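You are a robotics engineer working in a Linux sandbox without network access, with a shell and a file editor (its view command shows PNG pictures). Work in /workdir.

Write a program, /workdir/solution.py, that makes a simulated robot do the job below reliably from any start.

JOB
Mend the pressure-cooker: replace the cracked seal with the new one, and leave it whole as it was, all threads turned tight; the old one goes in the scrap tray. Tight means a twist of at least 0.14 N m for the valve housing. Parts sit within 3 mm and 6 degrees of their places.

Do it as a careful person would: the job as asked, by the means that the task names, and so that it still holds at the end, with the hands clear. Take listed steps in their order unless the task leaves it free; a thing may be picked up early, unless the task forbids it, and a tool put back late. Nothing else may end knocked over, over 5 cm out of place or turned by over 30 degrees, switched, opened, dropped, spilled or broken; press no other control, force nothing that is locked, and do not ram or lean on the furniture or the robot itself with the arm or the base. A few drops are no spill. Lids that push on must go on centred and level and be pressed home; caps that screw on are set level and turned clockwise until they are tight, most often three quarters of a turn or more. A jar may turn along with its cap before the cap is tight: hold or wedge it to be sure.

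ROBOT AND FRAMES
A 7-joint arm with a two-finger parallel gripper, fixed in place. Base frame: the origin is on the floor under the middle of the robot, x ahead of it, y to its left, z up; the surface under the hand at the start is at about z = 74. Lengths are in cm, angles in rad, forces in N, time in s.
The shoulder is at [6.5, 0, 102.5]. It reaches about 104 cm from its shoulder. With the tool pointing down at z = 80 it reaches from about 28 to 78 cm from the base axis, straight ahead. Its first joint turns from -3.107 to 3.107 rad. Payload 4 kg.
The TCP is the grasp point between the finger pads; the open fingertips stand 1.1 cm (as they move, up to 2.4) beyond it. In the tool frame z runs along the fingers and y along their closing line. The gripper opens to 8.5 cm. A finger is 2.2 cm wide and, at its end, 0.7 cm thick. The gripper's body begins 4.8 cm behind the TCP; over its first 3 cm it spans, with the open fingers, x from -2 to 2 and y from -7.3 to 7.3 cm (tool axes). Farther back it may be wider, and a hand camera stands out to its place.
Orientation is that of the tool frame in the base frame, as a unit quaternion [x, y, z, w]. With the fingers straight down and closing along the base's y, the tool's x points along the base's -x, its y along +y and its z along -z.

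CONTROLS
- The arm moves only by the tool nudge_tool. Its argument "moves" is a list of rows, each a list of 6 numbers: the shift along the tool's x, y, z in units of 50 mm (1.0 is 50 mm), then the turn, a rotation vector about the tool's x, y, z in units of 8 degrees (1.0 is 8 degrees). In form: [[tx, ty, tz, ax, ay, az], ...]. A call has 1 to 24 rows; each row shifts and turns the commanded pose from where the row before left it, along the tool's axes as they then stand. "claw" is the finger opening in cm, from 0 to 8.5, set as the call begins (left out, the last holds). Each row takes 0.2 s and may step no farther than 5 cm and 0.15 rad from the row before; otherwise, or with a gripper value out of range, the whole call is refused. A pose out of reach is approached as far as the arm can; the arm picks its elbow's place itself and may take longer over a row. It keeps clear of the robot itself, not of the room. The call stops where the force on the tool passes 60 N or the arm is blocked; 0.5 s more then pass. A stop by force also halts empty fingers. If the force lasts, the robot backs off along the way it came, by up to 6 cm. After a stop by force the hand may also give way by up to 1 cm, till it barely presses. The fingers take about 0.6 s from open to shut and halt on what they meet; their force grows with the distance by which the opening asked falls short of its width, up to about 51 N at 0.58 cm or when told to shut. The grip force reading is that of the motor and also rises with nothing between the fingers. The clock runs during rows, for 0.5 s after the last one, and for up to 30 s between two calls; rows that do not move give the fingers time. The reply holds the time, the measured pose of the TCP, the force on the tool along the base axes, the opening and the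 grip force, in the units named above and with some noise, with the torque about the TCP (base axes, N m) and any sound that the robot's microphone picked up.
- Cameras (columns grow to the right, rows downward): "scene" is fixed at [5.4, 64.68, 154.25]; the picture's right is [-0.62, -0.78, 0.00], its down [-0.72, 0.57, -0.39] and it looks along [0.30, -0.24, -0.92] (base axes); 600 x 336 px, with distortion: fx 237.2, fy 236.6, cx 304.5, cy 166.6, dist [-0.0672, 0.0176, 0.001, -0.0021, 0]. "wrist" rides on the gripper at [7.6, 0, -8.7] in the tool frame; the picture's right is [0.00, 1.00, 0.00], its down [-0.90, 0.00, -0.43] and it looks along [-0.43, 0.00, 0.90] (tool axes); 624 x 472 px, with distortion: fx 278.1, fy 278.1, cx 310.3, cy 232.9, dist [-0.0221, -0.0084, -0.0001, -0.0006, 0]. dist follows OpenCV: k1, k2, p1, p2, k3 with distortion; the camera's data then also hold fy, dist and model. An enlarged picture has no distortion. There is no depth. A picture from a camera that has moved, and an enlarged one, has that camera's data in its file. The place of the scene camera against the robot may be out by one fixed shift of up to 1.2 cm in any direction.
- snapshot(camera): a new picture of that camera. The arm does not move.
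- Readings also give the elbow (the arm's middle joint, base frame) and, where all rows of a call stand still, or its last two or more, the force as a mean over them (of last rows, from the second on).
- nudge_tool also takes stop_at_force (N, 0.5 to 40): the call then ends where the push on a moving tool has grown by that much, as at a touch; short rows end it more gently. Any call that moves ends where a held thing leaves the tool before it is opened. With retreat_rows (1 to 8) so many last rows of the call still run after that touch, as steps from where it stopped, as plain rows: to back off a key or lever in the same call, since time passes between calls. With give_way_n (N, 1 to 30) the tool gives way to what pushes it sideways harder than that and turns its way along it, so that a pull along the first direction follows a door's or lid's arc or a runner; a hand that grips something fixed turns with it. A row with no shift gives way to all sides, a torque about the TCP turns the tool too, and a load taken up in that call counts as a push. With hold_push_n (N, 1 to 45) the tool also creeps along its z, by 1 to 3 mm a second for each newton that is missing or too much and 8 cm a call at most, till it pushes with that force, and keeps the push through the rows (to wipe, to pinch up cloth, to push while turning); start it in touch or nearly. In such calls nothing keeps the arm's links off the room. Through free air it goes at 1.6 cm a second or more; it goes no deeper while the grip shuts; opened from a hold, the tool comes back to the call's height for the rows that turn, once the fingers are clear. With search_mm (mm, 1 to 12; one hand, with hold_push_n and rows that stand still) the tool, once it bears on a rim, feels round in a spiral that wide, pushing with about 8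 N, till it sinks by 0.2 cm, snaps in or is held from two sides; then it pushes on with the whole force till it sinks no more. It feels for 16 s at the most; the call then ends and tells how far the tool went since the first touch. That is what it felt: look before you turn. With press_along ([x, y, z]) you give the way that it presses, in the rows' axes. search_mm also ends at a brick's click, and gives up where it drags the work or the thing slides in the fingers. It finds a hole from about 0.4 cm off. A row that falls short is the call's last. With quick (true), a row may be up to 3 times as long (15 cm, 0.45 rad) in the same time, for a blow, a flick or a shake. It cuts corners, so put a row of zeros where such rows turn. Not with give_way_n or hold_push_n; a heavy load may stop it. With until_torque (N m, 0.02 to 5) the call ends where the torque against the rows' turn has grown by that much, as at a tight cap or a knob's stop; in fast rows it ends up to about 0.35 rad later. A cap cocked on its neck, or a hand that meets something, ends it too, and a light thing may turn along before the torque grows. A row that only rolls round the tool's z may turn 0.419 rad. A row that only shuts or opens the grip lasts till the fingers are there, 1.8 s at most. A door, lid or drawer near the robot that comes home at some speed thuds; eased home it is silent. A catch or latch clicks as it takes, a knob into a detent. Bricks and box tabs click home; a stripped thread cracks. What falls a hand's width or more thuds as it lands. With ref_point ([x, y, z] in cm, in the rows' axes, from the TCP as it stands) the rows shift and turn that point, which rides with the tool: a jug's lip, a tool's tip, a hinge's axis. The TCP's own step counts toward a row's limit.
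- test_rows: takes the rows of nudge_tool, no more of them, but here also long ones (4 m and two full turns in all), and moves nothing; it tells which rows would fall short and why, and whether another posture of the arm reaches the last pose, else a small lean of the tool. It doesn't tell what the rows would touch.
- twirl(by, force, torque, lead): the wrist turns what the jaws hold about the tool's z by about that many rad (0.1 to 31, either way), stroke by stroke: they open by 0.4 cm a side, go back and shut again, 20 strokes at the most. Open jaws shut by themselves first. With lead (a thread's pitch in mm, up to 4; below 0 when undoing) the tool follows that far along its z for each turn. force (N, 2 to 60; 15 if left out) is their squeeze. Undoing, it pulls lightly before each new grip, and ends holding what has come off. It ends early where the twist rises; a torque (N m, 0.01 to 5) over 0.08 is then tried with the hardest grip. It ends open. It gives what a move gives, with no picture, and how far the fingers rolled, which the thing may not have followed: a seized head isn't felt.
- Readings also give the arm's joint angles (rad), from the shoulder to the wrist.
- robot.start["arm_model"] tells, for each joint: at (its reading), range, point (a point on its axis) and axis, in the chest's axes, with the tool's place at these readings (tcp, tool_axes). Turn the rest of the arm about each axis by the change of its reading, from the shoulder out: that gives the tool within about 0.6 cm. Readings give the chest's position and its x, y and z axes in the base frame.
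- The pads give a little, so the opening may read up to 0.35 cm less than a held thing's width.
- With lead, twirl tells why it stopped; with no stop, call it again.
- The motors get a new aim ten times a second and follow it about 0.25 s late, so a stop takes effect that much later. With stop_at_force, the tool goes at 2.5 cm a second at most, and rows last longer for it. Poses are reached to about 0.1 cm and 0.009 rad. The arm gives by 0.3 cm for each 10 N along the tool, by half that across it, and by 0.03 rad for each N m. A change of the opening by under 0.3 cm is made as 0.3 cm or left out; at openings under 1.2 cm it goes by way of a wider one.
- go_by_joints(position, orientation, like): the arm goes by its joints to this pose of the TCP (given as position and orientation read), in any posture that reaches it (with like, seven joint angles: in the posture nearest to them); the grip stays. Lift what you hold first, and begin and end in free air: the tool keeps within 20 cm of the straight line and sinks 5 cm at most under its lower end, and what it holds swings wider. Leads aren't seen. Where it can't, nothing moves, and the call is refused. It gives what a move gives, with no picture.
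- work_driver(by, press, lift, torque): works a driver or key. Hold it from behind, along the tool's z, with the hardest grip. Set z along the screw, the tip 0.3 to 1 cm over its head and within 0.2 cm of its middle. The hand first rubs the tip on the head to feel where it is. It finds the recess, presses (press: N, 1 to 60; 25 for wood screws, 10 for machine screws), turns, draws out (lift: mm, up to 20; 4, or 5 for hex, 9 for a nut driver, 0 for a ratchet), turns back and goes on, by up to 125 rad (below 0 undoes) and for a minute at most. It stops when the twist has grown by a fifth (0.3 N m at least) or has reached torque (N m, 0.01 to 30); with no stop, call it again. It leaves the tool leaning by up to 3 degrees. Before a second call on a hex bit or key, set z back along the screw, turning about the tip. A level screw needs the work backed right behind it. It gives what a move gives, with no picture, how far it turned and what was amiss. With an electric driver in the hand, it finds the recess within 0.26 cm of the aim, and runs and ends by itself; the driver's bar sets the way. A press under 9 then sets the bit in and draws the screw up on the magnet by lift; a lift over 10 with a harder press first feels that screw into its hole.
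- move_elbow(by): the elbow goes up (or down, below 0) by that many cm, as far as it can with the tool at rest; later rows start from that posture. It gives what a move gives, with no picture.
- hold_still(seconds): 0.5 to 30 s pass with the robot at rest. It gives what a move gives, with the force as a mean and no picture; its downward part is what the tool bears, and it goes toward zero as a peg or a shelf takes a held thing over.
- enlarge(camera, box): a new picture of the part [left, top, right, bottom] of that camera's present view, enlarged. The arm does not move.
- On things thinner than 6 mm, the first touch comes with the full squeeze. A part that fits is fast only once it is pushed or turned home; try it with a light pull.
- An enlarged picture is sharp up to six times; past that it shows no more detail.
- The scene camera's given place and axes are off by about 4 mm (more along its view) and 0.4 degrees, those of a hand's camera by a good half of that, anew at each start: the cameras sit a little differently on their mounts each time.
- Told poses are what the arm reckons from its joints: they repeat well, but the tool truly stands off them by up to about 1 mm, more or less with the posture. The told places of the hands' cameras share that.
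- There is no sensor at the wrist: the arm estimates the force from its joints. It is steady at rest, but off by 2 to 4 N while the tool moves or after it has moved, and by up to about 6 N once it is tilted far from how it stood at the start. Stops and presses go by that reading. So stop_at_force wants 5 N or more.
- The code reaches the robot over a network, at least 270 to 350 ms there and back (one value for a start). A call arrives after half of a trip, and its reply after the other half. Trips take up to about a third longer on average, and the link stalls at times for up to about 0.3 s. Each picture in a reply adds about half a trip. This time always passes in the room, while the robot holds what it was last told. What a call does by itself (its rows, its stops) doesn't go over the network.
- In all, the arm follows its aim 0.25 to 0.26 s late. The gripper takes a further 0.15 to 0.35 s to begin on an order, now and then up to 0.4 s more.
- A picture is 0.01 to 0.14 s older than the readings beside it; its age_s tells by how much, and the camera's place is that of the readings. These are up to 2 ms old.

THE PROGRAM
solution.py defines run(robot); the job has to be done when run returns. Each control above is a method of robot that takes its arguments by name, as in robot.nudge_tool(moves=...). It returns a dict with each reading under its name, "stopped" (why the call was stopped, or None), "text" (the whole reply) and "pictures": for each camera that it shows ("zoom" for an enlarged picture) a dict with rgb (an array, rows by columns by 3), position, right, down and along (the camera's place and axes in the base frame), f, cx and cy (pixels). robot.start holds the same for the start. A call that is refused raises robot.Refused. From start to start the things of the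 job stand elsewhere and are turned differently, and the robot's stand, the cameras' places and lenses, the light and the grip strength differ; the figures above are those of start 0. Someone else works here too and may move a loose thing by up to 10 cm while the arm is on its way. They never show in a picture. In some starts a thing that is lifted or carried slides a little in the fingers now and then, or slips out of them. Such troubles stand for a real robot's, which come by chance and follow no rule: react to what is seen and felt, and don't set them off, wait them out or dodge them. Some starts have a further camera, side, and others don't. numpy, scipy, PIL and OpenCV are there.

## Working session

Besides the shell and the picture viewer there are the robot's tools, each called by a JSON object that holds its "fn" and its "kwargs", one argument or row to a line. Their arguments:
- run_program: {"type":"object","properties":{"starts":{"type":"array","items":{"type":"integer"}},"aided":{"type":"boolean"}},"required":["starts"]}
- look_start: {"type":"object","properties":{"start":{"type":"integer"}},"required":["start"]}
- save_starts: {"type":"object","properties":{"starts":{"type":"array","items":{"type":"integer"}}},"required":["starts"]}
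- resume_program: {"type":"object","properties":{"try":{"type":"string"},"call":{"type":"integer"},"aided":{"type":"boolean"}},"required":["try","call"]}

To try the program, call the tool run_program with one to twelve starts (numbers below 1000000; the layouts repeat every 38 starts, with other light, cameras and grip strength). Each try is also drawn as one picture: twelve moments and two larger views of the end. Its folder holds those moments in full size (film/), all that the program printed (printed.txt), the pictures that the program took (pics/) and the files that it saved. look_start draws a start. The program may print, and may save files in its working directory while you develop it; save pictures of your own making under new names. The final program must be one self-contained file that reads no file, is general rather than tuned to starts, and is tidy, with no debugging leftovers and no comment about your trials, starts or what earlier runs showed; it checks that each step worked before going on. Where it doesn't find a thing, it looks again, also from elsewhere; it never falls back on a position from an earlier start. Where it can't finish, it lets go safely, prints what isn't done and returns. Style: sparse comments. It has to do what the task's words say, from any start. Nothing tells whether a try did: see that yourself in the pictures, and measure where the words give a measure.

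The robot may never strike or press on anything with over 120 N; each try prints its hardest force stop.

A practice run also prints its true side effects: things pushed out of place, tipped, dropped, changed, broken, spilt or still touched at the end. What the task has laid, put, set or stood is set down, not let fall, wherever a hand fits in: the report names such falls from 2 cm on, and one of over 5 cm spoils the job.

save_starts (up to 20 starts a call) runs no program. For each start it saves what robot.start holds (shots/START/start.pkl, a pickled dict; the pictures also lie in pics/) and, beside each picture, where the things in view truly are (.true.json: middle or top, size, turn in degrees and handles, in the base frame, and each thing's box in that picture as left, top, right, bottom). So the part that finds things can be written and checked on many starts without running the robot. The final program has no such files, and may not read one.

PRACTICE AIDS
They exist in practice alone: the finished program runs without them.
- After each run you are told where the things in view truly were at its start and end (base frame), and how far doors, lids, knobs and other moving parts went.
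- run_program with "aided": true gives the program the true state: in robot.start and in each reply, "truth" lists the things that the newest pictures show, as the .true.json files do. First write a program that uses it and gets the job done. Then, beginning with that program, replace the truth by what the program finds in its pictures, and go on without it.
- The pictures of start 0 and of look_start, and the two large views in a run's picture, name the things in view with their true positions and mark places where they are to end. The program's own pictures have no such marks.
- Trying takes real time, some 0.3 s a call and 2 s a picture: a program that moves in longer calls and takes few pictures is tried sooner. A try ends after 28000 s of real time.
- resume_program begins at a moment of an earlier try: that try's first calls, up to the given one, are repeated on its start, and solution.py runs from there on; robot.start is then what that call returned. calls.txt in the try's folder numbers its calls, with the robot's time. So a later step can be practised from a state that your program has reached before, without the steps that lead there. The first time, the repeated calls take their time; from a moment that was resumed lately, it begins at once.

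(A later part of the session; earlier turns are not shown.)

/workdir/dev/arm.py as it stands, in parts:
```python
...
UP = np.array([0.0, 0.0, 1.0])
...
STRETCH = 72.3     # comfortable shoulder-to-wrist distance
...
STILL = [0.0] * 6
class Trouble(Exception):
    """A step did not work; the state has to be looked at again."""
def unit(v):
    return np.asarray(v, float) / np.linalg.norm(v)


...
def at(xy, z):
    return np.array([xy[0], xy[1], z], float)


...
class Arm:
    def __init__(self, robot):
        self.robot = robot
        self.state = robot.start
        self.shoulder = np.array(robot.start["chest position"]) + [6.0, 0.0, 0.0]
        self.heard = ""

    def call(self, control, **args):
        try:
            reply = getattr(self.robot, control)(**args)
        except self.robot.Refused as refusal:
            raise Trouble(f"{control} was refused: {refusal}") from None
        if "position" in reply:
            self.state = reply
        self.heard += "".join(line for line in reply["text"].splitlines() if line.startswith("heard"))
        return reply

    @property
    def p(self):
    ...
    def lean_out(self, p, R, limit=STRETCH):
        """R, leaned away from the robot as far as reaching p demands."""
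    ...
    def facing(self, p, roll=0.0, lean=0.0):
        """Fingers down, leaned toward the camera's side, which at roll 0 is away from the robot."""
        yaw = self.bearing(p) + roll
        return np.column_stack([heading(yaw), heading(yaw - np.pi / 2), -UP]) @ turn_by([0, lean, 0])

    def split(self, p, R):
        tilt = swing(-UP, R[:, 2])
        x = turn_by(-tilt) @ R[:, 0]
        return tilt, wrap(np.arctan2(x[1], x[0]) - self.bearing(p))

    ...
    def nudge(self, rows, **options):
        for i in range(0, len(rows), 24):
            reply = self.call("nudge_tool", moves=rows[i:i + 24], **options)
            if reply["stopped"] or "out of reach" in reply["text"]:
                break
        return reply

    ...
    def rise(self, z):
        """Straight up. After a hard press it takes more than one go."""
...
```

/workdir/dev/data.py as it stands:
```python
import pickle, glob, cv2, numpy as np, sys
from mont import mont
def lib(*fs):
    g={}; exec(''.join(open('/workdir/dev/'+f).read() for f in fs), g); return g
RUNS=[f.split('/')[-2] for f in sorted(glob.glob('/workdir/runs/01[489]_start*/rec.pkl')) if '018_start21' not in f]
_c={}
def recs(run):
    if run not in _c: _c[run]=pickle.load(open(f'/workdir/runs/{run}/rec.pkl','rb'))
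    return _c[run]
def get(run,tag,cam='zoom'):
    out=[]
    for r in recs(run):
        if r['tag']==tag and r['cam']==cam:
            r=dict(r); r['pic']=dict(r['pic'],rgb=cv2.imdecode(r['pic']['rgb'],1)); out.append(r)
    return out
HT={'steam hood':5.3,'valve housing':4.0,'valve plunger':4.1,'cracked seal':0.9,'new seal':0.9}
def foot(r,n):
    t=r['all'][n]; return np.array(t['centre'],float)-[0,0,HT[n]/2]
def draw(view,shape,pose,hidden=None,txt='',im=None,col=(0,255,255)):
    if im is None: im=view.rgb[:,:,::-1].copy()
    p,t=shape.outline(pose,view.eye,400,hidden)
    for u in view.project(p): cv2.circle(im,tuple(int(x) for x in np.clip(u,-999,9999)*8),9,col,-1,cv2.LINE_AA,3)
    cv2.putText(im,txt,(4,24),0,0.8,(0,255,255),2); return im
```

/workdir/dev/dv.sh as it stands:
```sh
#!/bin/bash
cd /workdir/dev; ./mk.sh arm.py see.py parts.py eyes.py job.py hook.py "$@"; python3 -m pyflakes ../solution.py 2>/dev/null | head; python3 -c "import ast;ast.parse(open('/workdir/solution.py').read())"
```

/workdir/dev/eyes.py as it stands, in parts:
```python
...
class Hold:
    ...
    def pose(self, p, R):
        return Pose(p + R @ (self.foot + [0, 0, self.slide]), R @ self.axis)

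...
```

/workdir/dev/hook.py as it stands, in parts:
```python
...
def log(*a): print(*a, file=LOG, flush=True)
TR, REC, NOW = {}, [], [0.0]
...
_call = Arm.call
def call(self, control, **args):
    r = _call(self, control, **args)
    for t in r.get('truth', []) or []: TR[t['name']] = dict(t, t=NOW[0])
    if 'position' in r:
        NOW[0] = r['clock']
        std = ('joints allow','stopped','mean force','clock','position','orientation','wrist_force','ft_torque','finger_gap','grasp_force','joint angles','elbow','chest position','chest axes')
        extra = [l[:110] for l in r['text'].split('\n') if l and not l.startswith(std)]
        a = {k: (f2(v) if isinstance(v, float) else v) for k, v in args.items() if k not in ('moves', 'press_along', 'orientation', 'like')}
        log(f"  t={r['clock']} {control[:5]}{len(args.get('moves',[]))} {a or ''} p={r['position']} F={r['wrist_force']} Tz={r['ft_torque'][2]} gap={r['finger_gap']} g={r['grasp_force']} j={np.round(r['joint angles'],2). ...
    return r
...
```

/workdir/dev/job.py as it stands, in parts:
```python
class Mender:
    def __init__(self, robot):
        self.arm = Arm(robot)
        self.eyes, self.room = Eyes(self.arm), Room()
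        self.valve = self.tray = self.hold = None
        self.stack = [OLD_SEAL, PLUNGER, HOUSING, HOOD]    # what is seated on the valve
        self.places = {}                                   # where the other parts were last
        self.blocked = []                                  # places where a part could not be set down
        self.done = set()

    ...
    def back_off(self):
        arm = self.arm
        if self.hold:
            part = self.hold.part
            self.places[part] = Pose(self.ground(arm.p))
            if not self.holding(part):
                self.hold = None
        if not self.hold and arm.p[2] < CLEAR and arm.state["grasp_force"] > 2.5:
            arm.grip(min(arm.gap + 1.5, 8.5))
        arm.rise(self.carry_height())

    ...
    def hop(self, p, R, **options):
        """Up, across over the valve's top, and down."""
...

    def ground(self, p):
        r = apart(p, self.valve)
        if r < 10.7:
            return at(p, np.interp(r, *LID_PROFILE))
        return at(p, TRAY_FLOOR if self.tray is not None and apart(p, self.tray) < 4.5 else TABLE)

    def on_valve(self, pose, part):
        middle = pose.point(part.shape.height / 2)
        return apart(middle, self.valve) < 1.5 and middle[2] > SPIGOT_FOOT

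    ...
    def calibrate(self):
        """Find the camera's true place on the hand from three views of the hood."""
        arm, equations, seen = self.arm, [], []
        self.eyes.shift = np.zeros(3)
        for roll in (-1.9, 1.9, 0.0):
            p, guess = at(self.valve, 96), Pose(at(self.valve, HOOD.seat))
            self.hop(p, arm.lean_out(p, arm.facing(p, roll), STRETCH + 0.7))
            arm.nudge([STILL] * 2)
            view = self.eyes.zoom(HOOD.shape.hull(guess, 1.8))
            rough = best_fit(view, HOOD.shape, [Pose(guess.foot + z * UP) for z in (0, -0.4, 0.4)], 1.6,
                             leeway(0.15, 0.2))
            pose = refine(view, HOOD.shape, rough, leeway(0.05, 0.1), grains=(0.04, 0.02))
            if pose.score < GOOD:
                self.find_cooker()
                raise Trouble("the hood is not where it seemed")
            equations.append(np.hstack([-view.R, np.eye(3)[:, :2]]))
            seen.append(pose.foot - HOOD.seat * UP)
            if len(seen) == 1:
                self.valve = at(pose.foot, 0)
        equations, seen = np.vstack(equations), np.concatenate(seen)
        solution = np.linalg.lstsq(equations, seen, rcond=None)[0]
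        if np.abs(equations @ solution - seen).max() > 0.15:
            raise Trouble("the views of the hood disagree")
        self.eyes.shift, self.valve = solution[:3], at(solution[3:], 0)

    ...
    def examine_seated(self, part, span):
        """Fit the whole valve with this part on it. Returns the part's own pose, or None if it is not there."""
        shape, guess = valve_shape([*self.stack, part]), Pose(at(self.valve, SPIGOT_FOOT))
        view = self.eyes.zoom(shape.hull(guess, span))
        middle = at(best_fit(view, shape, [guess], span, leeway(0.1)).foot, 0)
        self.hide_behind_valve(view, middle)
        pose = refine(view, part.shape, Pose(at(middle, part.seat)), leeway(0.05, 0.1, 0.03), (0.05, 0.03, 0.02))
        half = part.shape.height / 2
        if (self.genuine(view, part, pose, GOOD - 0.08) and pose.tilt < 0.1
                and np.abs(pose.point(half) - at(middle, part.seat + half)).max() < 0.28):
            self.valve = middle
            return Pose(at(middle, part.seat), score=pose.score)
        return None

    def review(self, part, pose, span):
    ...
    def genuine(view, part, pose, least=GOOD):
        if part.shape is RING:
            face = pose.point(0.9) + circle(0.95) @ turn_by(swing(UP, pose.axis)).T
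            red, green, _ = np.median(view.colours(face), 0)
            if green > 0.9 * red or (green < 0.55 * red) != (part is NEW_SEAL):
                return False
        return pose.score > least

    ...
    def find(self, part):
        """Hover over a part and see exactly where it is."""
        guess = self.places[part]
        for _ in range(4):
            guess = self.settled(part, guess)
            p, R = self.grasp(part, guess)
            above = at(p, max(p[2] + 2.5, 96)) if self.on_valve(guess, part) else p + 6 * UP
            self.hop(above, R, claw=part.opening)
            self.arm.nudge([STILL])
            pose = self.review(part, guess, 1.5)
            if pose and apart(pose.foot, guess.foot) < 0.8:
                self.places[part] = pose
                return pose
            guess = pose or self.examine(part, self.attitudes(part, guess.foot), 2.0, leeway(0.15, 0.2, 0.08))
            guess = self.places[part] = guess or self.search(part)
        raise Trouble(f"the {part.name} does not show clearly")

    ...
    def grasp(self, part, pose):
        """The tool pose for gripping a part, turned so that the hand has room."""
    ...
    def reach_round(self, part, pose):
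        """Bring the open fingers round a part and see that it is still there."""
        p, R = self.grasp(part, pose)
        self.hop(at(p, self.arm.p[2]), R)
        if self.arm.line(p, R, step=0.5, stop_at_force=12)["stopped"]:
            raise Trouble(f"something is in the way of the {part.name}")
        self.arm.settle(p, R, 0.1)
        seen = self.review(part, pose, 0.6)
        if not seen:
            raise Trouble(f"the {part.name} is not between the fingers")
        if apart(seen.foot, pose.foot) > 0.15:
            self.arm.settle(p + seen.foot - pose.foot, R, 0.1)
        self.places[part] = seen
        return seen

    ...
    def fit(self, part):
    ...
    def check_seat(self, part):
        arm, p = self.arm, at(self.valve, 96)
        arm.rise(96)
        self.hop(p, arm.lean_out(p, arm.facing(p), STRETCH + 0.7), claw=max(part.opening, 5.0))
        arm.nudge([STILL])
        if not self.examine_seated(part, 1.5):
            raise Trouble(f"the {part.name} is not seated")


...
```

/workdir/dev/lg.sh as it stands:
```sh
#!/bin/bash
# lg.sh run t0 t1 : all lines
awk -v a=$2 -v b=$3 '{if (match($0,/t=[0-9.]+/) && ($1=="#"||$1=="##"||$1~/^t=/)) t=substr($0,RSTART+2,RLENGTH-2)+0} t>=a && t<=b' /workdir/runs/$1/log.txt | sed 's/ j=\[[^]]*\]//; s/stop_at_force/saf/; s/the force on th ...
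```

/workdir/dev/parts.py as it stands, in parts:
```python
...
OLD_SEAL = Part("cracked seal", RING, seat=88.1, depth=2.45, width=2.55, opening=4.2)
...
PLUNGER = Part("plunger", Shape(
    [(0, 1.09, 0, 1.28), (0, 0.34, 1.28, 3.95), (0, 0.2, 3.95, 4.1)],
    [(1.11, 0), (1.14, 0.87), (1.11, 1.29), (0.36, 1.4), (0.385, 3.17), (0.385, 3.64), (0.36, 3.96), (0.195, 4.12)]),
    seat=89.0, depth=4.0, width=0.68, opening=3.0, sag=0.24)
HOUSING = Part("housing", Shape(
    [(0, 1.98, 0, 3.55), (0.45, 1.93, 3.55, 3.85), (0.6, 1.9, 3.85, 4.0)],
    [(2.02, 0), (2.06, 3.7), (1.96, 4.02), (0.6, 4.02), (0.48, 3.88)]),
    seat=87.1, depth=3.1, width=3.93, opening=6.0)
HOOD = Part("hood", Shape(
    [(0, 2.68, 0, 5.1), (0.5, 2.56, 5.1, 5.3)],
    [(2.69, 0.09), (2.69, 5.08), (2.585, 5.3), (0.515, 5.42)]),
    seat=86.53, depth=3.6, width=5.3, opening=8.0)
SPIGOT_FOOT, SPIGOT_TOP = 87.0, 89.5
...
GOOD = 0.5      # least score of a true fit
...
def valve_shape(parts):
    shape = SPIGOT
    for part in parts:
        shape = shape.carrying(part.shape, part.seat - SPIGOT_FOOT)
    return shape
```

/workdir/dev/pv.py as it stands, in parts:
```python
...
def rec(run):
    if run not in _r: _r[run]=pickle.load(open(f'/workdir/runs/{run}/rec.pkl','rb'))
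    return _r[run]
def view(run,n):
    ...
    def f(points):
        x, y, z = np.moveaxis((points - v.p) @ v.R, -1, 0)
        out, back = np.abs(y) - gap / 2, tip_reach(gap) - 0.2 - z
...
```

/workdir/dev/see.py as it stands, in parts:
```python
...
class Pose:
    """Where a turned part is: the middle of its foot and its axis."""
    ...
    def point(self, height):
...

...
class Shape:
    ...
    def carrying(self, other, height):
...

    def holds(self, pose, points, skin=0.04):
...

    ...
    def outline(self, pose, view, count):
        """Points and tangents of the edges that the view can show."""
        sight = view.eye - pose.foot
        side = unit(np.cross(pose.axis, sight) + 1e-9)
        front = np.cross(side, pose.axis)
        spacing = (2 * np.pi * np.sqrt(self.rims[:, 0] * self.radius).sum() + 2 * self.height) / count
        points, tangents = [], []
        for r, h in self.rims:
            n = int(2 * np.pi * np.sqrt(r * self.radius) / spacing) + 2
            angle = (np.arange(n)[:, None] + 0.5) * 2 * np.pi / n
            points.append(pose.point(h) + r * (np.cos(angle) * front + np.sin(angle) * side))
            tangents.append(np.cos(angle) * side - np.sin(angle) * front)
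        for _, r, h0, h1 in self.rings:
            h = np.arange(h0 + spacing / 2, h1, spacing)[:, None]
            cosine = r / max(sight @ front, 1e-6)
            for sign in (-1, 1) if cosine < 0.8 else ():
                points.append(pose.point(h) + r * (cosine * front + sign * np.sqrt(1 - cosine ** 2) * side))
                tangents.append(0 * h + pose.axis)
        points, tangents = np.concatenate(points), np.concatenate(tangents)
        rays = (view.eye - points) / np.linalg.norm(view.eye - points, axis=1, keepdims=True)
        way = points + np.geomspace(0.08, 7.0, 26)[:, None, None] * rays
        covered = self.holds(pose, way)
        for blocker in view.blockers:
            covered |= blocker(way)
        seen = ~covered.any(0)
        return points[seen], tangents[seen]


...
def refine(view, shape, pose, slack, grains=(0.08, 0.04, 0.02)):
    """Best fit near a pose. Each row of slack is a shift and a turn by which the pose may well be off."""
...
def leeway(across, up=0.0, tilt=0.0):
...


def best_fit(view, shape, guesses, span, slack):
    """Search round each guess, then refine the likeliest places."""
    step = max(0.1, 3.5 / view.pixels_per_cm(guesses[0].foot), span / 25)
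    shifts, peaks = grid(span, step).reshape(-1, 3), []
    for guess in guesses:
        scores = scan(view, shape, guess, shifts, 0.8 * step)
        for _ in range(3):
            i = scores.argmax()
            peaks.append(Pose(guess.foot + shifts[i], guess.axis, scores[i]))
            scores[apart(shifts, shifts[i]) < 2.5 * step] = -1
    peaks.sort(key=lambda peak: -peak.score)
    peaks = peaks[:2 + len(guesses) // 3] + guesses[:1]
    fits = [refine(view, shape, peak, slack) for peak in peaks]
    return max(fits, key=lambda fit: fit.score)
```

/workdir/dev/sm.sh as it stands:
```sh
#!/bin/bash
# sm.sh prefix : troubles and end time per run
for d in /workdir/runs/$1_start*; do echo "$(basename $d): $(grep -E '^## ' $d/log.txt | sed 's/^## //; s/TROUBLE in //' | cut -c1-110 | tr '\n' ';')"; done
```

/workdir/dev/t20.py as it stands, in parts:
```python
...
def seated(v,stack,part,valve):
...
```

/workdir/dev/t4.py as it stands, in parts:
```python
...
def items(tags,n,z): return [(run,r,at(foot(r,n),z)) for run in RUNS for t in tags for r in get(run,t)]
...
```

View /workdir/dev/m.png

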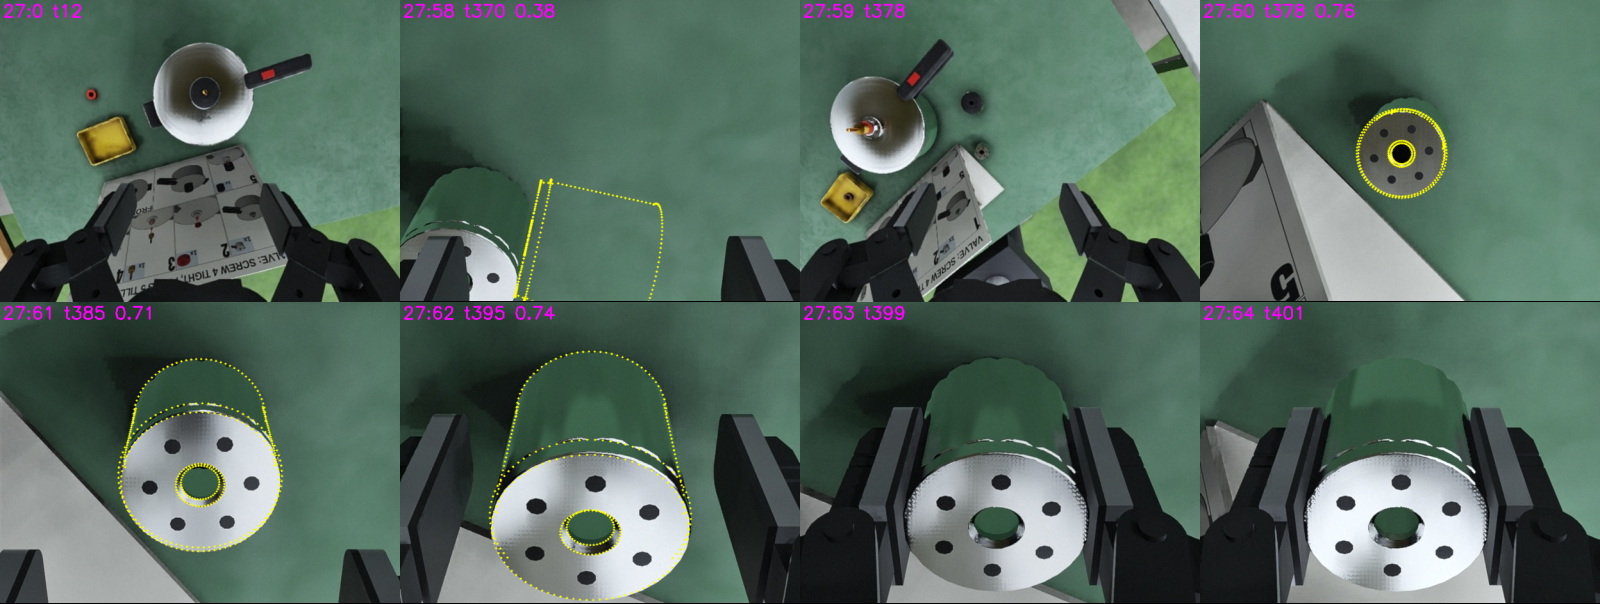

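```bash
cd /workdir/dev && cat > t21.py <<'EOF'
from pv import *
import re,glob
from multiprocessing import Pool
stacks={'old':([],OLD_SEAL),'plunger':([OLD_SEAL],PLUNGER),'housing':([OLD_SEAL,PLUNGER],HOUSING),'hood':([OLD_SEAL,PLUNGER,HOUSING],HOOD)}
def job(a):
    run,n,k=a; stack,part=stacks[k]; v=view(run,n); f=rec(run)[n]['fits'][0]; middle=at(f[2],0)
    below=valve_shape(stack)
    v.blockers.append(lambda p: below.holds(Pose(at(middle,SPIGOT_FOOT)),p))
    out=[]
    for dz in (0,-0.3,-0.6):
        if dz:
            sh=below.carrying(part.shape,part.seat+dz-SPIGOT_FOOT)
            middle=at(refine(v,sh,Pose(f[2]),leeway(0.1)).foot,0)
        t=refine(v,part.shape,Pose(at(middle,part.seat+dz)),leeway(0.025),(0.03,0.02))
        p=refine(v,part.shape,Pose(at(middle,part.seat+dz)),leeway(0.05,0.15,0.03),(0.05,0.03,0.02))
        h=part.shape.height/2
        out+=[t.score,p.score-t.score,np.abs(t.foot-at(middle,part.seat+dz)).max(),np.abs(p.point(h)-at(middle,part.seat+dz+h)).max()]
    return k,np.degrees(np.arccos(unit(v.eye-t.foot)[2])),out
jobs=[]
for run in sorted(glob.glob('/workdir/runs/023_start*')):
    run=run.split('/')[-1]
    for n,r in enumerate(rec(run)):
        for k,(s,p) in stacks.items():
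            if r['fits'] and len(r['fits'][0][0])==len(valve_shape([*s,p]).rings) and r['gap']>=2.9 and abs(r['gap']-3.95)>0.15 and abs(r['gap']-5.3)>0.15: jobs.append((run,n,k))
R=Pool(8).map(job,jobs)
np.set_printoptions(precision=2,suppress=True,linewidth=170)
for k in stacks:
    A=np.array([[o]+x for kk,o,x in R if kk==k])
    for nm,m in (('steep',A[:,0]<18),('obl',A[:,0]>=18)):
        if m.any(): print(k,nm,m.sum(),'\n min',A[m].min(0),'\n med',np.median(A[m],0),'\n max',A[m].max(0))
EOF
python3 t21.py
```

```text
old steep 10 
 min [10.53  0.64 -0.06  0.    0.04  0.48  0.03  0.02  0.28  0.34  0.24  0.    0.45] 
 med [12.75  0.69 -0.01  0.01  0.14  0.52  0.14  0.05  0.39  0.4   0.28  0.01  0.6 ] 
 max [16.17  0.74  0.01  0.01  0.21  0.65  0.18  0.1   0.42  0.44  0.32  0.01  0.7 ]
old obl 8 
 min [19.29  0.69 -0.02  0.01  0.01  0.53  0.11  0.06  0.23  0.3   0.05  0.01  0.15] 
 med [23.66  0.87  0.    0.03  0.04  0.75  0.13  0.12  0.28  0.38  0.45  0.01  0.51] 
 max [28.08  0.91  0.01  0.07  0.06  0.8   0.22  0.19  0.33  0.47  0.53  0.06  0.55]
plunger obl 21 
 min [23.63  0.65 -0.    0.    0.02  0.34  0.04  0.    0.11  0.27  0.02  0.    0.02] 
 med [25.36  0.81  0.01  0.01  0.05  0.63  0.19  0.01  0.24  0.32  0.46  0.02  0.59] 
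 max [30.51  0.88  0.17  0.04  0.08  0.78  0.37  0.14  0.36  0.44  0.55  0.07  0.64]
housing obl 21 
 min [22.07  0.48 -0.07  0.    0.03  0.2   0.16  0.    0.2   0.18  0.22  0.01  0.41] 
 med [23.29  0.58  0.03  0.01  0.1   0.38  0.26  0.05  0.28  0.25  0.39  0.02  0.59] 
 max [32.65  0.62  0.18  0.02  0.18  0.47  0.51  0.13  0.41  0.39  0.49  0.06  0.73]
hood steep 13 
 min [10.15  0.91  0.01  0.    0.01  0.42  0.33  0.    0.21  0.36  0.5   0.02  0.51] 
 med [14.75  0.98  0.04  0.    0.01  0.58  0.45  0.02  0.28  0.44  0.57  0.06  0.58] 
 max [17.77  1.02  0.1   0.01  0.07  0.68  0.55  0.05  0.31  0.51  0.63  0.09  0.6 ]
hood obl 8 
 min [19.    0.92 -0.01  0.    0.01  0.5   0.37  0.01  0.27  0.32  0.53  0.01  0.57] 
 med [21.83  0.99  0.01  0.01  0.01  0.55  0.45  0.02  0.29  0.42  0.58  0.05  0.59] 
 max [26.01  1.03  0.04  0.01  0.03  0.63  0.5   0.06  0.31  0.44  0.64  0.08  0.6 ]
```

```bash
cd /workdir/dev && python3 - <<'EOF'
import re
s=open('job.py').read()
s=s.replace('''        pose = refine(view, part.shape, Pose(at(middle, part.seat)), leeway(0.05, 0.1, 0.03), (0.05, 0.03, 0.02))
        half = part.shape.height / 2
        if (self.genuine(view, part, pose, GOOD - 0.08) and pose.tilt < 0.1
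                and np.abs(pose.point(half) - at(middle, part.seat + half)).max() < 0.28):
            self.valve = middle
            return Pose(at(middle, part.seat), score=pose.score)
        return None
''','''        seated, half = Pose(at(middle, part.seat)), part.shape.height / 2
        tight = refine(view, part.shape, seated, leeway(0.025), (0.03, 0.02))
        loose = refine(view, part.shape, seated, leeway(0.05, 0.15, 0.03), (0.05, 0.03, 0.02))
        near = loose.tilt < 0.1 and np.abs(loose.point(half) - seated.point(half)).max() < 0.26
        if self.genuine(view, part, loose, GOOD - 0.08) and (near or tight.score > loose.score - 0.05):
            self.valve = middle
            return seated
        return None
''')
s=s.replace('''            p, R = self.grasp(part, guess)
            above = at(p, max(p[2] + 2.5, 96)) if self.on_valve(guess, part) else p + 6 * UP
            self.hop(above, R, claw=part.opening)
            self.arm.nudge([STILL])
''','''            if self.on_valve(guess, part):
                self.over_valve(claw=part.opening)
            else:
                p, R = self.grasp(part, guess)
                self.hop(p + 6 * UP, R, claw=part.opening)
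            self.arm.nudge([STILL])
''')
s=s.replace('''    def ground(self, p):''','''    def over_valve(self, roll=0.0, **options):
        arm, p = self.arm, at(self.valve, 96.5)
        arm.rise(p[2])
        self.hop(p, arm.lean_out(p, arm.facing(p, roll), STRETCH + 0.7), **options)

    def ground(self, p):''')
s=s.replace('''            p, guess = at(self.valve, 96), Pose(at(self.valve, HOOD.seat))
            self.hop(p, arm.lean_out(p, arm.facing(p, roll), STRETCH + 0.7))
''','''            guess = Pose(at(self.valve, HOOD.seat))
            self.over_valve(roll)
''')
s=s.replace('''        arm, p = self.arm, at(self.valve, 96)
        arm.rise(96)
        self.hop(p, arm.lean_out(p, arm.facing(p), STRETCH + 0.7), claw=max(part.opening, 5.0))
        arm.nudge([STILL])
''','''        self.over_valve(claw=max(part.opening, 5.0))
        self.arm.nudge([STILL])
''')
s=s.replace('self.valve = self.tray = self.hold = None','self.valve = self.tray = None')
s=s.replace('self.hold','self.arm.hold').replace('self.arm.holding','self.holding')
open('job.py','w').write(s)
s=open('arm.py').read()
s=s.replace('''        self.heard = ""
''','''        self.heard = ""
        self.hold = None
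''')
s=s.replace('''startswith("heard"))
''','''startswith("heard"))
        if self.hold and "left the tool" in (reply.get("stopped") or ""):
            raise Trouble(f"the {self.hold.part.name} has slipped out")
''')
open('arm.py','w').write(s)
s=open('see.py').read()
s=s.replace('''    return max(fits, key=lambda fit: fit.score)''','''    # A pose that shows few edges fits easily, so what counts is how much edge is explained.
    return max(fits, key=lambda fit: (fit.score - 0.3) * len(shape.outline(fit, view, 300)[0]))''')
open('see.py','w').write(s)
s=open('hook.py').read()
s=s.replace('''    r = _call(self, control, **args)
''','''    try: r = _call(self, control, **args)
    except Trouble as e:
        log(f"  t={self.state['clock']} {control} RAISED {e} p={self.state['position']} heard={self.heard[-30:]}"); NOW[0] = self.state['clock']; raise
''')
open('hook.py','w').write(s)
EOF
grep -n "self.arm.hold" job.py | head -5; ./dv.sh
```

```text
39:        if self.arm.hold:
40:            part = self.arm.hold.part
43:                self.arm.hold = None
44:        if not self.arm.hold and arm.p[2] < CLEAR and arm.state["grasp_force"] > 2.5:
52:                if self.arm.hold or step != self.put_down:
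```

{"fn": "run_program", "kwargs": {
  "starts": [7,21,36,2,3,4,5,6,8,9,10,11],
  "aided": true
}}

```text
start 7: the program ran to its end; ended at 597 s after 335 calls; force stops 0; side effects: none; picture: runs/024_start7/film.png
truly, at the start (base frame, cm): pressure cooker middle [53.0, -47.7, 81.7], turned 24.0 degrees; new seal middle [21.2, -55.6, 74.4], turned -169.0 degrees; valve plunger middle [48.5, -49.7, 91.1], turned 24.0 degrees; steam hood middle [48.5, -49.7, 89.2], turned 24.0 degrees; cooker scrap top [24.8, -71.9, 74.4], turned -48.0 degrees
truly, at the end (base frame, cm): pressure cooker middle [53.2, -47.9, 81.7], turned 19.0 degrees; valve plunger middle [48.6, -49.6, 91.1], turned -21.0 degrees; steam hood middle [48.5, -49.5, 89.2], turned 25.0 degrees; cracked seal middle [24.8, -71.9, 74.8], turned -3.0 degrees; cooker scrap top [24.8, -72.0, 74.4], turned -48.0 degrees; scrap tray middle [24.8, -72.0, 75.3], turned -48.0 degrees; leaflet middle [59.7, -84.1, 87.3], turned -131.0 degrees

start 21: the program ran to its end; ended at 586 s after 348 calls; force stops 0; side effects: none; picture: runs/024_start21/film.png
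truly, at the start (base frame, cm): pressure cooker middle [28.6, 68.5, 81.7], turned 84.0 degrees; new seal middle [43.9, 37.1, 74.4], turned 169.0 degrees; steam hood middle [28.1, 63.6, 89.2], turned 84.0 degrees; cooker scrap top [60.6, 57.8, 74.4], turned -16.0 degrees
truly, at the end (base frame, cm): pressure cooker middle [28.9, 68.3, 81.7], turned 79.0 degrees; valve plunger middle [28.0, 63.4, 91.1], turned 79.0 degrees; steam hood middle [27.9, 63.4, 89.2], turned 106.0 degrees; cracked seal middle [60.5, 57.7, 74.8], turned 59.0 degrees; cooker scrap top [60.6, 57.8, 74.4], turned -16.0 degrees; scrap tray middle [60.6, 57.8, 75.3], turned -16.0 degrees; leaflet middle [69.0, 87.6, 87.3], turned -37.0 degrees

start 36: the program ran to its end; ended at 300 s after 168 calls; force stops 0; side effects: cooker housing is still touched; picture: runs/024_start36/film.png
truly, at the start (base frame, cm): pressure cooker middle [58.6, 42.3, 81.7], turned 46.0 degrees; new seal middle [59.8, 1.7, 74.4], turned -103.0 degrees; valve plunger middle [55.1, 38.7, 91.1], turned 46.0 degrees; steam hood middle [55.1, 38.7, 89.2], turned 46.0 degrees; cooker scrap top [73.9, 3.2, 74.4], turned 17.0 degrees
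truly, at the end (base frame, cm): pressure cooker middle [57.8, 41.6, 81.7], turned 44.0 degrees; new seal middle [59.8, 1.7, 74.4], turned -103.0 degrees; valve plunger middle [54.2, 38.1, 91.1], turned 48.0 degrees; valve housing middle [55.0, -9.3, 102.0], turned 94.0 degrees; steam hood middle [55.1, 17.7, 76.6], turned 27.0 degrees; cooker scrap top [73.9, 3.2, 74.4], turned 17.0 degrees; scrap tray middle [73.9, 3.2, 75.3], turned 17.0 degrees
Trying again: the housing met something above the table.
Trying again: the housing met something above the table.
Trying again: the housing met something above the table.
Trying again: the housing met something above the table.
Trying again: the housing met something above the table.
Stopped: the housing met something above the table.
While letting go: the housing met something above the table.
While letting go: the housing met something above the table.
Not done: the cracked seal is not in the scrap tray.
Not done: the new seal has not been fitted.
Not done: the plunger has not been fitted.
Not done: the housing has not been fitted.
Not done: the hood has not been fitted.

start 2: the program ran to its end; ended at 576 s after 346 calls; force stops 0; side effects: none; picture: runs/024_start2/film.png
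truly, at the start (base frame, cm): pressure cooker middle [31.7, -64.6, 81.7], turned -30.0 degrees; new seal middle [4.5, -57.8, 74.4], turned 94.0 degrees; steam hood middle [27.4, -62.1, 89.2], turned -30.0 degrees; cooker scrap top [-1.4, -80.8, 74.4], turned -152.0 degrees
truly, at the end (base frame, cm): pressure cooker middle [31.8, -64.4, 81.7], turned -31.0 degrees; valve plunger middle [27.5, -61.8, 91.1], turned -31.0 degrees; steam hood middle [27.5, -61.8, 89.2], turned -54.0 degrees; cracked seal middle [-1.2, -80.7, 74.8], turned -57.0 degrees; cooker scrap top [-1.4, -80.9, 74.4], turned -152.0 degrees; scrap tray middle [-1.4, -80.9, 75.3], turned -152.0 degrees; leaflet middle [19.0, -104.4, 87.3], turned -169.0 degrees

start 3: the program ran to its end; ended at 554 s after 329 calls; force stops 0; side effects: none; picture: runs/024_start3/film.png
truly, at the start (base frame, cm): pressure cooker middle [30.3, 63.1, 81.7], turned 116.0 degrees; new seal middle [54.9, 29.3, 74.4], turned 6.0 degrees; valve plunger middle [32.5, 58.6, 91.1], turned 116.0 degrees; steam hood middle [32.5, 58.6, 89.2], turned 116.0 degrees; cooker scrap top [59.0, 40.4, 74.4], turned -34.0 degrees
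truly, at the end (base frame, cm): pressure cooker middle [30.3, 63.3, 81.7], turned 114.0 degrees; valve plunger middle [32.3, 58.8, 91.1], turned 115.0 degrees; steam hood middle [32.3, 58.7, 89.2], turned 139.0 degrees; cracked seal middle [58.9, 40.5, 74.8], turned 87.0 degrees; cooker scrap top [59.0, 40.4, 74.4], turned -34.0 degrees; scrap tray middle [59.0, 40.4, 75.3], turned -34.0 degrees; leaflet middle [68.8, 73.8, 87.3], turned -32.0 degrees

start 4: the program ran to its end; ended at 619 s after 360 calls; force stops 0; side effects: none; picture: runs/024_start4/film.png
truly, at the start (base frame, cm): pressure cooker middle [24.3, 66.1, 81.7], turned 134.0 degrees; new seal middle [35.9, 39.2, 74.4], turned -43.0 degrees; valve plunger middle [27.8, 62.5, 91.1], turned 134.0 degrees; steam hood middle [27.8, 62.5, 89.2], turned 134.0 degrees; cooker scrap top [54.8, 48.8, 74.4], turned 70.0 degrees
truly, at the end (base frame, cm): pressure cooker middle [24.6, 66.4, 81.7], turned 130.0 degrees; new seal middle [27.8, 62.5, 88.6], turned -31.0 degrees; valve plunger middle [27.8, 62.5, 91.1], turned 134.0 degrees; steam hood middle [27.8, 62.5, 89.2], turned -180.0 degrees; cracked seal middle [54.6, 48.8, 74.8], turned 110.0 degrees; cooker scrap top [54.8, 48.8, 74.4], turned 70.0 degrees; scrap tray middle [54.8, 48.8, 75.3], turned 70.0 degrees
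Trying again: the new seal has slipped out.
Trying again: the plunger is not between the fingers.

start 5: the program ran to its end; ended at 241 s after 132 calls; force stops 0; side effects: cooker housing is still touched; picture: runs/024_start5/film.png
truly, at the start (base frame, cm): pressure cooker middle [27.1, 64.5, 81.7], turned 128.0 degrees; new seal middle [51.2, 43.8, 74.4], turned 66.0 degrees; valve plunger middle [30.2, 60.6, 91.1], turned 128.0 degrees; steam hood middle [30.2, 60.6, 89.2], turned 128.0 degrees; cooker scrap top [66.0, 36.3, 74.4], turned 82.0 degrees
truly, at the end (base frame, cm): pressure cooker middle [27.0, 64.3, 81.7], turned 127.0 degrees; new seal middle [51.2, 43.8, 74.4], turned 66.0 degrees; valve plunger middle [30.0, 60.3, 91.1], turned 127.0 degrees; valve housing middle [46.5, 35.9, 99.2], turned -95.0 degrees; steam hood middle [30.2, 39.6, 76.6], turned 118.0 degrees; cooker scrap top [66.0, 36.3, 74.4], turned 82.0 degrees; scrap tray middle [66.0, 36.3, 75.3], turned 82.0 degrees
Trying again: the housing has slipped out.
Trying again: the arm did not arrive: out of reach.
Trying again: the arm did not arrive: out of reach.
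Trying again: the arm did not arrive: out of reach.
Trying again: the arm did not arrive: out of reach.
Stopped: the arm did not arrive: out of reach.
While letting go: the arm did not arrive: out of reach.
While letting go: the arm did not arrive: out of reach.
While letting go: the hand does not come up.
Not done: the cracked seal is not in the scrap tray.
Not done: the new seal has not been fitted.
Not done: the plunger has not been fitted.
Not done: the housing has not been fitted.
Not done: the hood has not been fitted.

start 6: the program ran to its end; ended at 574 s after 344 calls; force stops 0; side effects: none; picture: runs/024_start6/film.png
truly, at the start (base frame, cm): pressure cooker middle [20.5, 61.5, 81.7], turned 102.0 degrees; new seal middle [55.4, 36.1, 74.4], turned -88.0 degrees; valve plunger middle [21.5, 56.6, 91.1], turned 102.0 degrees; steam hood middle [21.5, 56.6, 89.2], turned 102.0 degrees; cooker scrap top [60.1, 49.0, 74.4], turned 178.0 degrees
truly, at the end (base frame, cm): pressure cooker middle [20.4, 61.5, 81.7], turned 102.0 degrees; new seal middle [21.5, 56.6, 88.6], turned -50.0 degrees; valve plunger middle [21.5, 56.7, 91.1], turned 106.0 degrees; steam hood middle [21.5, 56.6, 89.2], turned 126.0 degrees; cracked seal middle [60.0, 49.0, 74.8], turned 79.0 degrees; cooker scrap top [60.2, 49.0, 74.4], turned 178.0 degrees; scrap tray middle [60.2, 49.0, 75.3], turned 178.0 degrees; leaflet middle [47.6, 81.8, 87.3], turned -47.0 degrees

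start 8: the program ran to its end; ended at 566 s after 337 calls; force stops 0; side effects: none; picture: runs/024_start8/film.png
truly, at the start (base frame, cm): pressure cooker middle [33.3, 61.2, 81.7], turned 75.0 degrees; new seal middle [52.6, 40.2, 74.4], turned 38.0 degrees; steam hood middle [32.0, 56.4, 89.2], turned 75.0 degrees; cooker scrap top [72.6, 54.2, 74.4], turned -34.0 degrees
truly, at the end (base frame, cm): pressure cooker middle [34.0, 61.0, 81.7], turned 69.0 degrees; new seal middle [32.2, 56.3, 88.6], turned 58.0 degrees; steam hood middle [32.2, 56.3, 89.2], turned 75.0 degrees; cracked seal middle [72.7, 54.2, 74.8], turned 40.0 degrees; cooker scrap top [72.7, 54.3, 74.4], turned -34.0 degrees; scrap tray middle [72.7, 54.3, 75.3], turned -34.0 degrees; leaflet middle [75.9, 81.1, 87.3], turned -52.0 degrees
Trying again: the plunger has slipped out.

start 9: the program ran to its end; ended at 587 s after 334 calls; force stops 0; side effects: none; picture: runs/024_start9/film.png
truly, at the start (base frame, cm): pressure cooker middle [18.7, 61.1, 81.7], turned 138.0 degrees; new seal middle [35.2, 38.6, 74.4], turned 169.0 degrees; valve plunger middle [22.5, 57.7, 91.1], turned 138.0 degrees; steam hood middle [22.5, 57.7, 89.2], turned 138.0 degrees; cooker scrap top [54.0, 51.6, 74.4], turned -74.0 degrees
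truly, at the end (base frame, cm): pressure cooker middle [18.8, 60.9, 81.7], turned 136.0 degrees; valve plunger middle [22.4, 57.5, 91.1], turned 135.0 degrees; steam hood middle [22.4, 57.4, 89.2], turned 161.0 degrees; cracked seal middle [54.2, 51.7, 74.8], turned 111.0 degrees; cooker scrap top [54.1, 51.6, 74.4], turned -74.0 degrees; scrap tray middle [54.1, 51.6, 75.3], turned -74.0 degrees; leaflet middle [58.7, 84.6, 87.3], turned -49.0 degrees

start 10: the program ran to its end; ended at 561 s after 330 calls; force stops 0; side effects: none; picture: runs/024_start10/film.png
truly, at the start (base frame, cm): pressure cooker middle [47.9, -45.8, 81.7], turned -10.0 degrees; new seal middle [24.1, -59.4, 74.4], turned 22.0 degrees; valve plunger middle [43.0, -45.0, 91.1], turned -10.0 degrees; steam hood middle [43.0, -45.0, 89.2], turned -10.0 degrees; cooker scrap top [27.6, -72.6, 74.4], turned -135.0 degrees
truly, at the end (base frame, cm): pressure cooker middle [47.8, -45.8, 81.7], turned -10.0 degrees; steam hood middle [42.9, -45.0, 89.2], turned 13.0 degrees; cracked seal middle [27.6, -72.5, 74.8], turned -35.0 degrees; cooker scrap top [27.7, -72.6, 74.4], turned -135.0 degrees; scrap tray middle [27.7, -72.6, 75.3], turned -135.0 degrees

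start 11: the program ran to its end; ended at 570 s after 331 calls; force stops 0; side effects: none; picture: runs/024_start11/film.png
truly, at the start (base frame, cm): pressure cooker middle [34.7, 49.8, 81.7], turned 76.0 degrees; new seal middle [53.2, 37.0, 74.4], turned 32.0 degrees; valve plunger middle [33.5, 44.9, 91.1], turned 76.0 degrees; steam hood middle [33.5, 44.9, 89.2], turned 76.0 degrees; cooker scrap top [68.6, 40.2, 74.4], turned -58.0 degrees
truly, at the end (base frame, cm): pressure cooker middle [34.6, 49.8, 81.7], turned 76.0 degrees; steam hood middle [33.4, 44.9, 89.2], turned 76.0 degrees; cracked seal middle [68.6, 40.2, 74.8], turned 51.0 degrees; cooker scrap top [68.6, 40.2, 74.4], turned -58.0 degrees; scrap tray middle [68.6, 40.2, 75.3], turned -58.0 degrees; leaflet middle [73.8, 65.5, 87.3], turned -46.0 degrees
```

```bash
cd /workdir/dev && ./sm.sh 024 | cut -c1-200; grep -h RAISED ../runs/024*/log.txt | cut -c1-150; ./lg.sh 024_start36 135 195 150 | grep -v "examine" | head -50
```

```text
024_start10: END 560.8;
024_start11: END 569.6;
024_start2: END 575.4;
024_start21: END 586.0;
024_start3: END 553.8;
024_start36: t=198.1 put_down: the housing met something above the table;t=211.8 put_down: the housing met something above the table;t=227.1 put_down: the housing met something above the table;t=242.3
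024_start4: t=305.8 take: the new seal has slipped out;t=377.1 take: the plunger is not between the fingers;END 618.9;
024_start5: t=193.6 put_down: the housing has slipped out;t=230.1 put_down: the arm did not arrive: out of reach;t=232.3 put_down: the arm did not arrive: out of reach;t=233.3 put_down: the arm did no
024_start6: END 573.4;
024_start7: END 597.1;
024_start8: t=227.0 put_down: the plunger has slipped out;END 565.5;
024_start9: END 586.8;
  t=305.8 nudge_tool RAISED the new seal has slipped out p=[35.85, 39.23, 77.61] heard=heard: pop
  t=193.6 nudge_tool RAISED the housing has slipped out p=[40.88, 38.12, 97.81] heard=heard: popheard: thud, thud
  t=138.3 nudge20  p=[54.88,38.67,90.51] F=[-1.4,-1.4,0.2] Tz=-0.07 gap=5.24 g=0.0  
  t=140.3 nudge1 {'claw': 0} p=[55.02,38.68,90.59] F=[0.2,-1.8,2.1] Tz=-0.12 gap=4.0 g=40.5  
  t=145.5 nudge21  p=[54.99,38.74,90.76] F=[3.0,1.6,2.3] Tz=-0.14 gap=4.0 g=40.5  
  t=147.2 nudge1 {'claw': 5.2} p=[54.98,38.75,90.75] F=[-1.1,0.2,1.1] Tz=-0.1 gap=5.21 g=0.1  
  t=152.4 nudge20  p=[54.91,38.73,90.67] F=[-1.8,-0.1,-0.1] Tz=-0.09 gap=5.21 g=0.0  
  t=153.5 nudge1  p=[54.89,38.68,90.45] F=[-2.0,0.2,-0.6] Tz=-0.02 gap=5.21 g=0.1  
  t=155.6 nudge1 {'claw': 0} p=[55.04,38.67,90.46] F=[0.3,1.6,-0.1] Tz=0.01 gap=4.0 g=40.7  
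  t=160.9 nudge21  p=[54.97,38.74,90.63] F=[3.4,2.7,0.8] Tz=0.04 gap=4.0 g=40.7  
  t=162.6 nudge7 {'saf': 7} p=[54.96,38.73,90.63] F=[1.9,2.8,-0.4] Tz=0.06 gap=4.0 g=40.3 stopped in row 4: F
  t=163.7 nudge1  p=[54.96,38.73,90.63] F=[1.9,2.8,-0.3] Tz=0.07 gap=4.0 g=40.9  
  t=165.1 nudge1 {'claw': 5.2} p=[54.92,38.61,90.66] F=[-0.3,0.3,-0.3] Tz=0.1 gap=5.21 g=0.2  
  t=170.2 nudge20  p=[54.9,38.7,90.7] F=[-0.1,0.0,1.2] Tz=0.05 gap=5.21 g=0.1  
  t=171.4 nudge1  p=[54.91,38.65,90.34] F=[-0.2,-1.1,0.9] Tz=-0.02 gap=5.21 g=0.1  
  t=173.3 nudge1 {'claw': 0} p=[54.99,38.66,90.36] F=[2.4,-0.3,0.5] Tz=-0.03 gap=3.96 g=41.4  
  t=178.8 nudge21  p=[54.92,38.7,90.55] F=[-1.9,-0.1,-0.6] Tz=-0.08 gap=3.96 g=40.8  
  t=181.1 nudge7 {'saf': 7} p=[54.91,38.69,91.76] F=[-1.7,-0.1,-0.9] Tz=-0.14 gap=4.0 g=0.1  
#   unscrew -> Pose([54.91,38.7,89.01] tilt 0 s=0.00) 
  t=183.1 nudge3  p=[54.73,38.64,95.18] F=[-0.6,-1.1,-6.7] Tz=-0.21 gap=3.89 g=40.7  
  t=184.3 nudge2  p=[55.06,38.64,100.23] F=[-0.5,0.1,-1.1] Tz=-0.13 gap=3.89 g=41.3  
#   follow -> True slide=0.18 foot=[0.0,0.0,2.75] axis=[0.0,0.0,-1.0]
# t=184.3 put_down
#   free_spot -> [43.91,20.7,74.0] 
  t=189.6 nudge19  p=[43.87,20.77,98.07] F=[-1.2,0.5,0.0] Tz=-0.03 gap=3.89 g=40.1  
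  t=191.8 nudge7  p=[43.94,20.65,79.8] F=[-2.6,0.7,0.7] Tz=0.05 gap=3.89 g=40.2  
#   follow -> True slide=0.15 foot=[0.0,0.0,2.75] axis=[0.0,0.0,-1.0]
  t=194.6 nudge5 {'saf': 10} p=[43.91,20.66,78.22] F=[-1.9,-0.5,0.5] Tz=0.05 gap=3.89 g=41.3 stopped in row 5: F
# t=194.6 lower 74.00
```

```bash
cd /workdir/dev && grep -n -B12 -A22 "RAISED" ../runs/024_start5/log.txt | sed 's/, /,/g; s/stop_at_force/saf/' | cut -c5-210 | head -50
```

```text
  t=169.0 nudge1  p=[30.01,60.28,90.58] F=[2.1,-0.2,0.4] Tz=0.22 gap=3.95 g=45.9 j=[1.04,0.98,-0.45,0.8,0.38,1.42,2.13]  
  t=170.4 nudge1 {'claw': 5.2} p=[30.0,60.21,90.56] F=[0.0,-0.2,0.9] Tz=0.19 gap=5.25 g=0.1 j=[1.04,0.98,-0.45,0.8,0.38,1.42,2.13]  
  t=175.7 nudge20  p=[29.96,60.26,90.56] F=[-0.6,0.5,-0.2] Tz=0.13 gap=5.25 g=0.1 j=[1.36,0.96,0.48,0.83,-0.39,1.42,-2.13]  
  t=176.7 nudge1  p=[29.99,60.23,90.45] F=[-0.7,-0.5,-0.2] Tz=0.13 gap=5.25 g=0.1 j=[1.36,0.96,0.48,0.83,-0.39,1.42,-2.12]  
  t=178.8 nudge1 {'claw': 0} p=[30.02,60.24,90.45] F=[-0.3,-0.1,0.4] Tz=0.14 gap=3.88 g=46.4 j=[1.36,0.96,0.48,0.83,-0.39,1.42,-2.12]  
  t=184.3 nudge21  p=[30.01,60.26,90.61] F=[1.1,-0.4,0.2] Tz=0.08 gap=3.88 g=46.5 j=[1.04,0.98,-0.46,0.8,0.39,1.42,2.12]  
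  t=186.5 nudge7 {'saf': 7} p=[29.99,60.26,91.82] F=[1.2,-1.2,-0.5] Tz=0.03 gap=3.88 g=46.3 j=[1.04,0.98,-0.46,0.78,0.38,1.45,2.12]  
#   unscrew -> Pose([29.98,60.23,89.01] tilt 0 s=0.00) 
  t=188.4 nudge3  p=[30.06,60.26,97.8] F=[1.3,-1.1,-0.2] Tz=0.1 gap=3.88 g=46.7 j=[1.07,0.96,-0.46,0.6,0.38,1.64,2.17]  
#   follow -> True slide=0.00 foot=[0.03,-0.0,2.81] axis=[-0.0,-0.0,-1.0]
# t=188.4 put_down
#   free_spot -> [40.98,38.23,74.0] 
  t=193.6 nudge_tool RAISED the housing has slipped out p=[40.88,38.12,97.81] heard=heard: popheard: thud,thud
## t=193.6 TROUBLE in put_down: the housing has slipped out
# t=193.6 back_off
# t=193.6 clear_away housing
# t=193.6 find housing
#   grasp ->  [40.88,38.12,77.1] -0.0 0.00
  t=195.4 nudge5 {'claw': 6.0} p=[40.85,38.12,83.05] F=[1.1,0.2,0.5] Tz=0.12 gap=6.0 g=0.1 j=[0.87,0.72,0.06,1.56,-0.05,0.87,0.04]  
  t=196.5 nudge1  p=[40.86,38.09,83.12] F=[1.5,0.7,0.2] Tz=0.13 gap=6.0 g=0.0 j=[0.87,0.71,0.06,1.56,-0.05,0.87,0.04]  
   fit pic17 n=1 span=1.5 Pose([39.55,37.13,74.0] tilt 0 s=0.04) d=[-1.33,-0.99,0.0] cpu=0.2
#   examine -> None 
   fit pic18 n=14 span=2.0 Pose([39.92,35.15,76.06] tilt 85 s=0.16) d=[-0.96,-2.97,2.06] cpu=0.6
#   examine -> None 
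# t=196.5 search housing
# t=196.5 survey 0.83
  t=201.3 nudge11  p=[40.88,38.14,104.01] F=[0.6,-0.4,-0.3] Tz=-0.06 gap=6.0 g=0.0 j=[0.86,0.51,0.05,1.2,-0.03,1.43,0.02]  
  t=202.8 go_by0 {'position': [41.1130572211696,38.374572251334904,114.0]} p=[41.14,38.39,114.02] F=[1.4,-0.3,0.9] Tz=0.06 gap=6.0 g=0.1 j=[0.92,0.31,0.15,1.21,-0.06,1.37,0.04]  
  t=204.5 nudge1 {'claw': 8.5} p=[41.17,38.4,113.99] F=[1.5,-0.1,0.7] Tz=0.07 gap=8.53 g=0.1 j=[0.92,0.31,0.15,1.21,-0.06,1.37,0.04]  
#   survey -> [<<run_path>.View object at 0x7fd73245c29,True] 
   fit pic20 n=14 span=1.6 Pose([53.61,35.25,73.67] tilt 0 s=0.61) d=[-0.52,0.29,-0.33] cpu=0.5
#   examine -> Pose([53.61,35.25,73.67] tilt 0 s=0.61) err=[23.51,-25.03,-21.33] ttilt=0
#   search -> Pose([53.61,35.25,73.67] tilt 0 s=0.61) 
#   grasp ->  [53.61,35.27,77.1] -0.0 0.00
  t=208.9 nudge7 {'claw': 6.0} p=[53.69,35.3,97.47] F=[0.4,-0.5,3.1] Tz=0.04 gap=6.0 g=0.0 j=[0.72,0.74,0.18,1.0,-0.12,1.41,0.08]  
```

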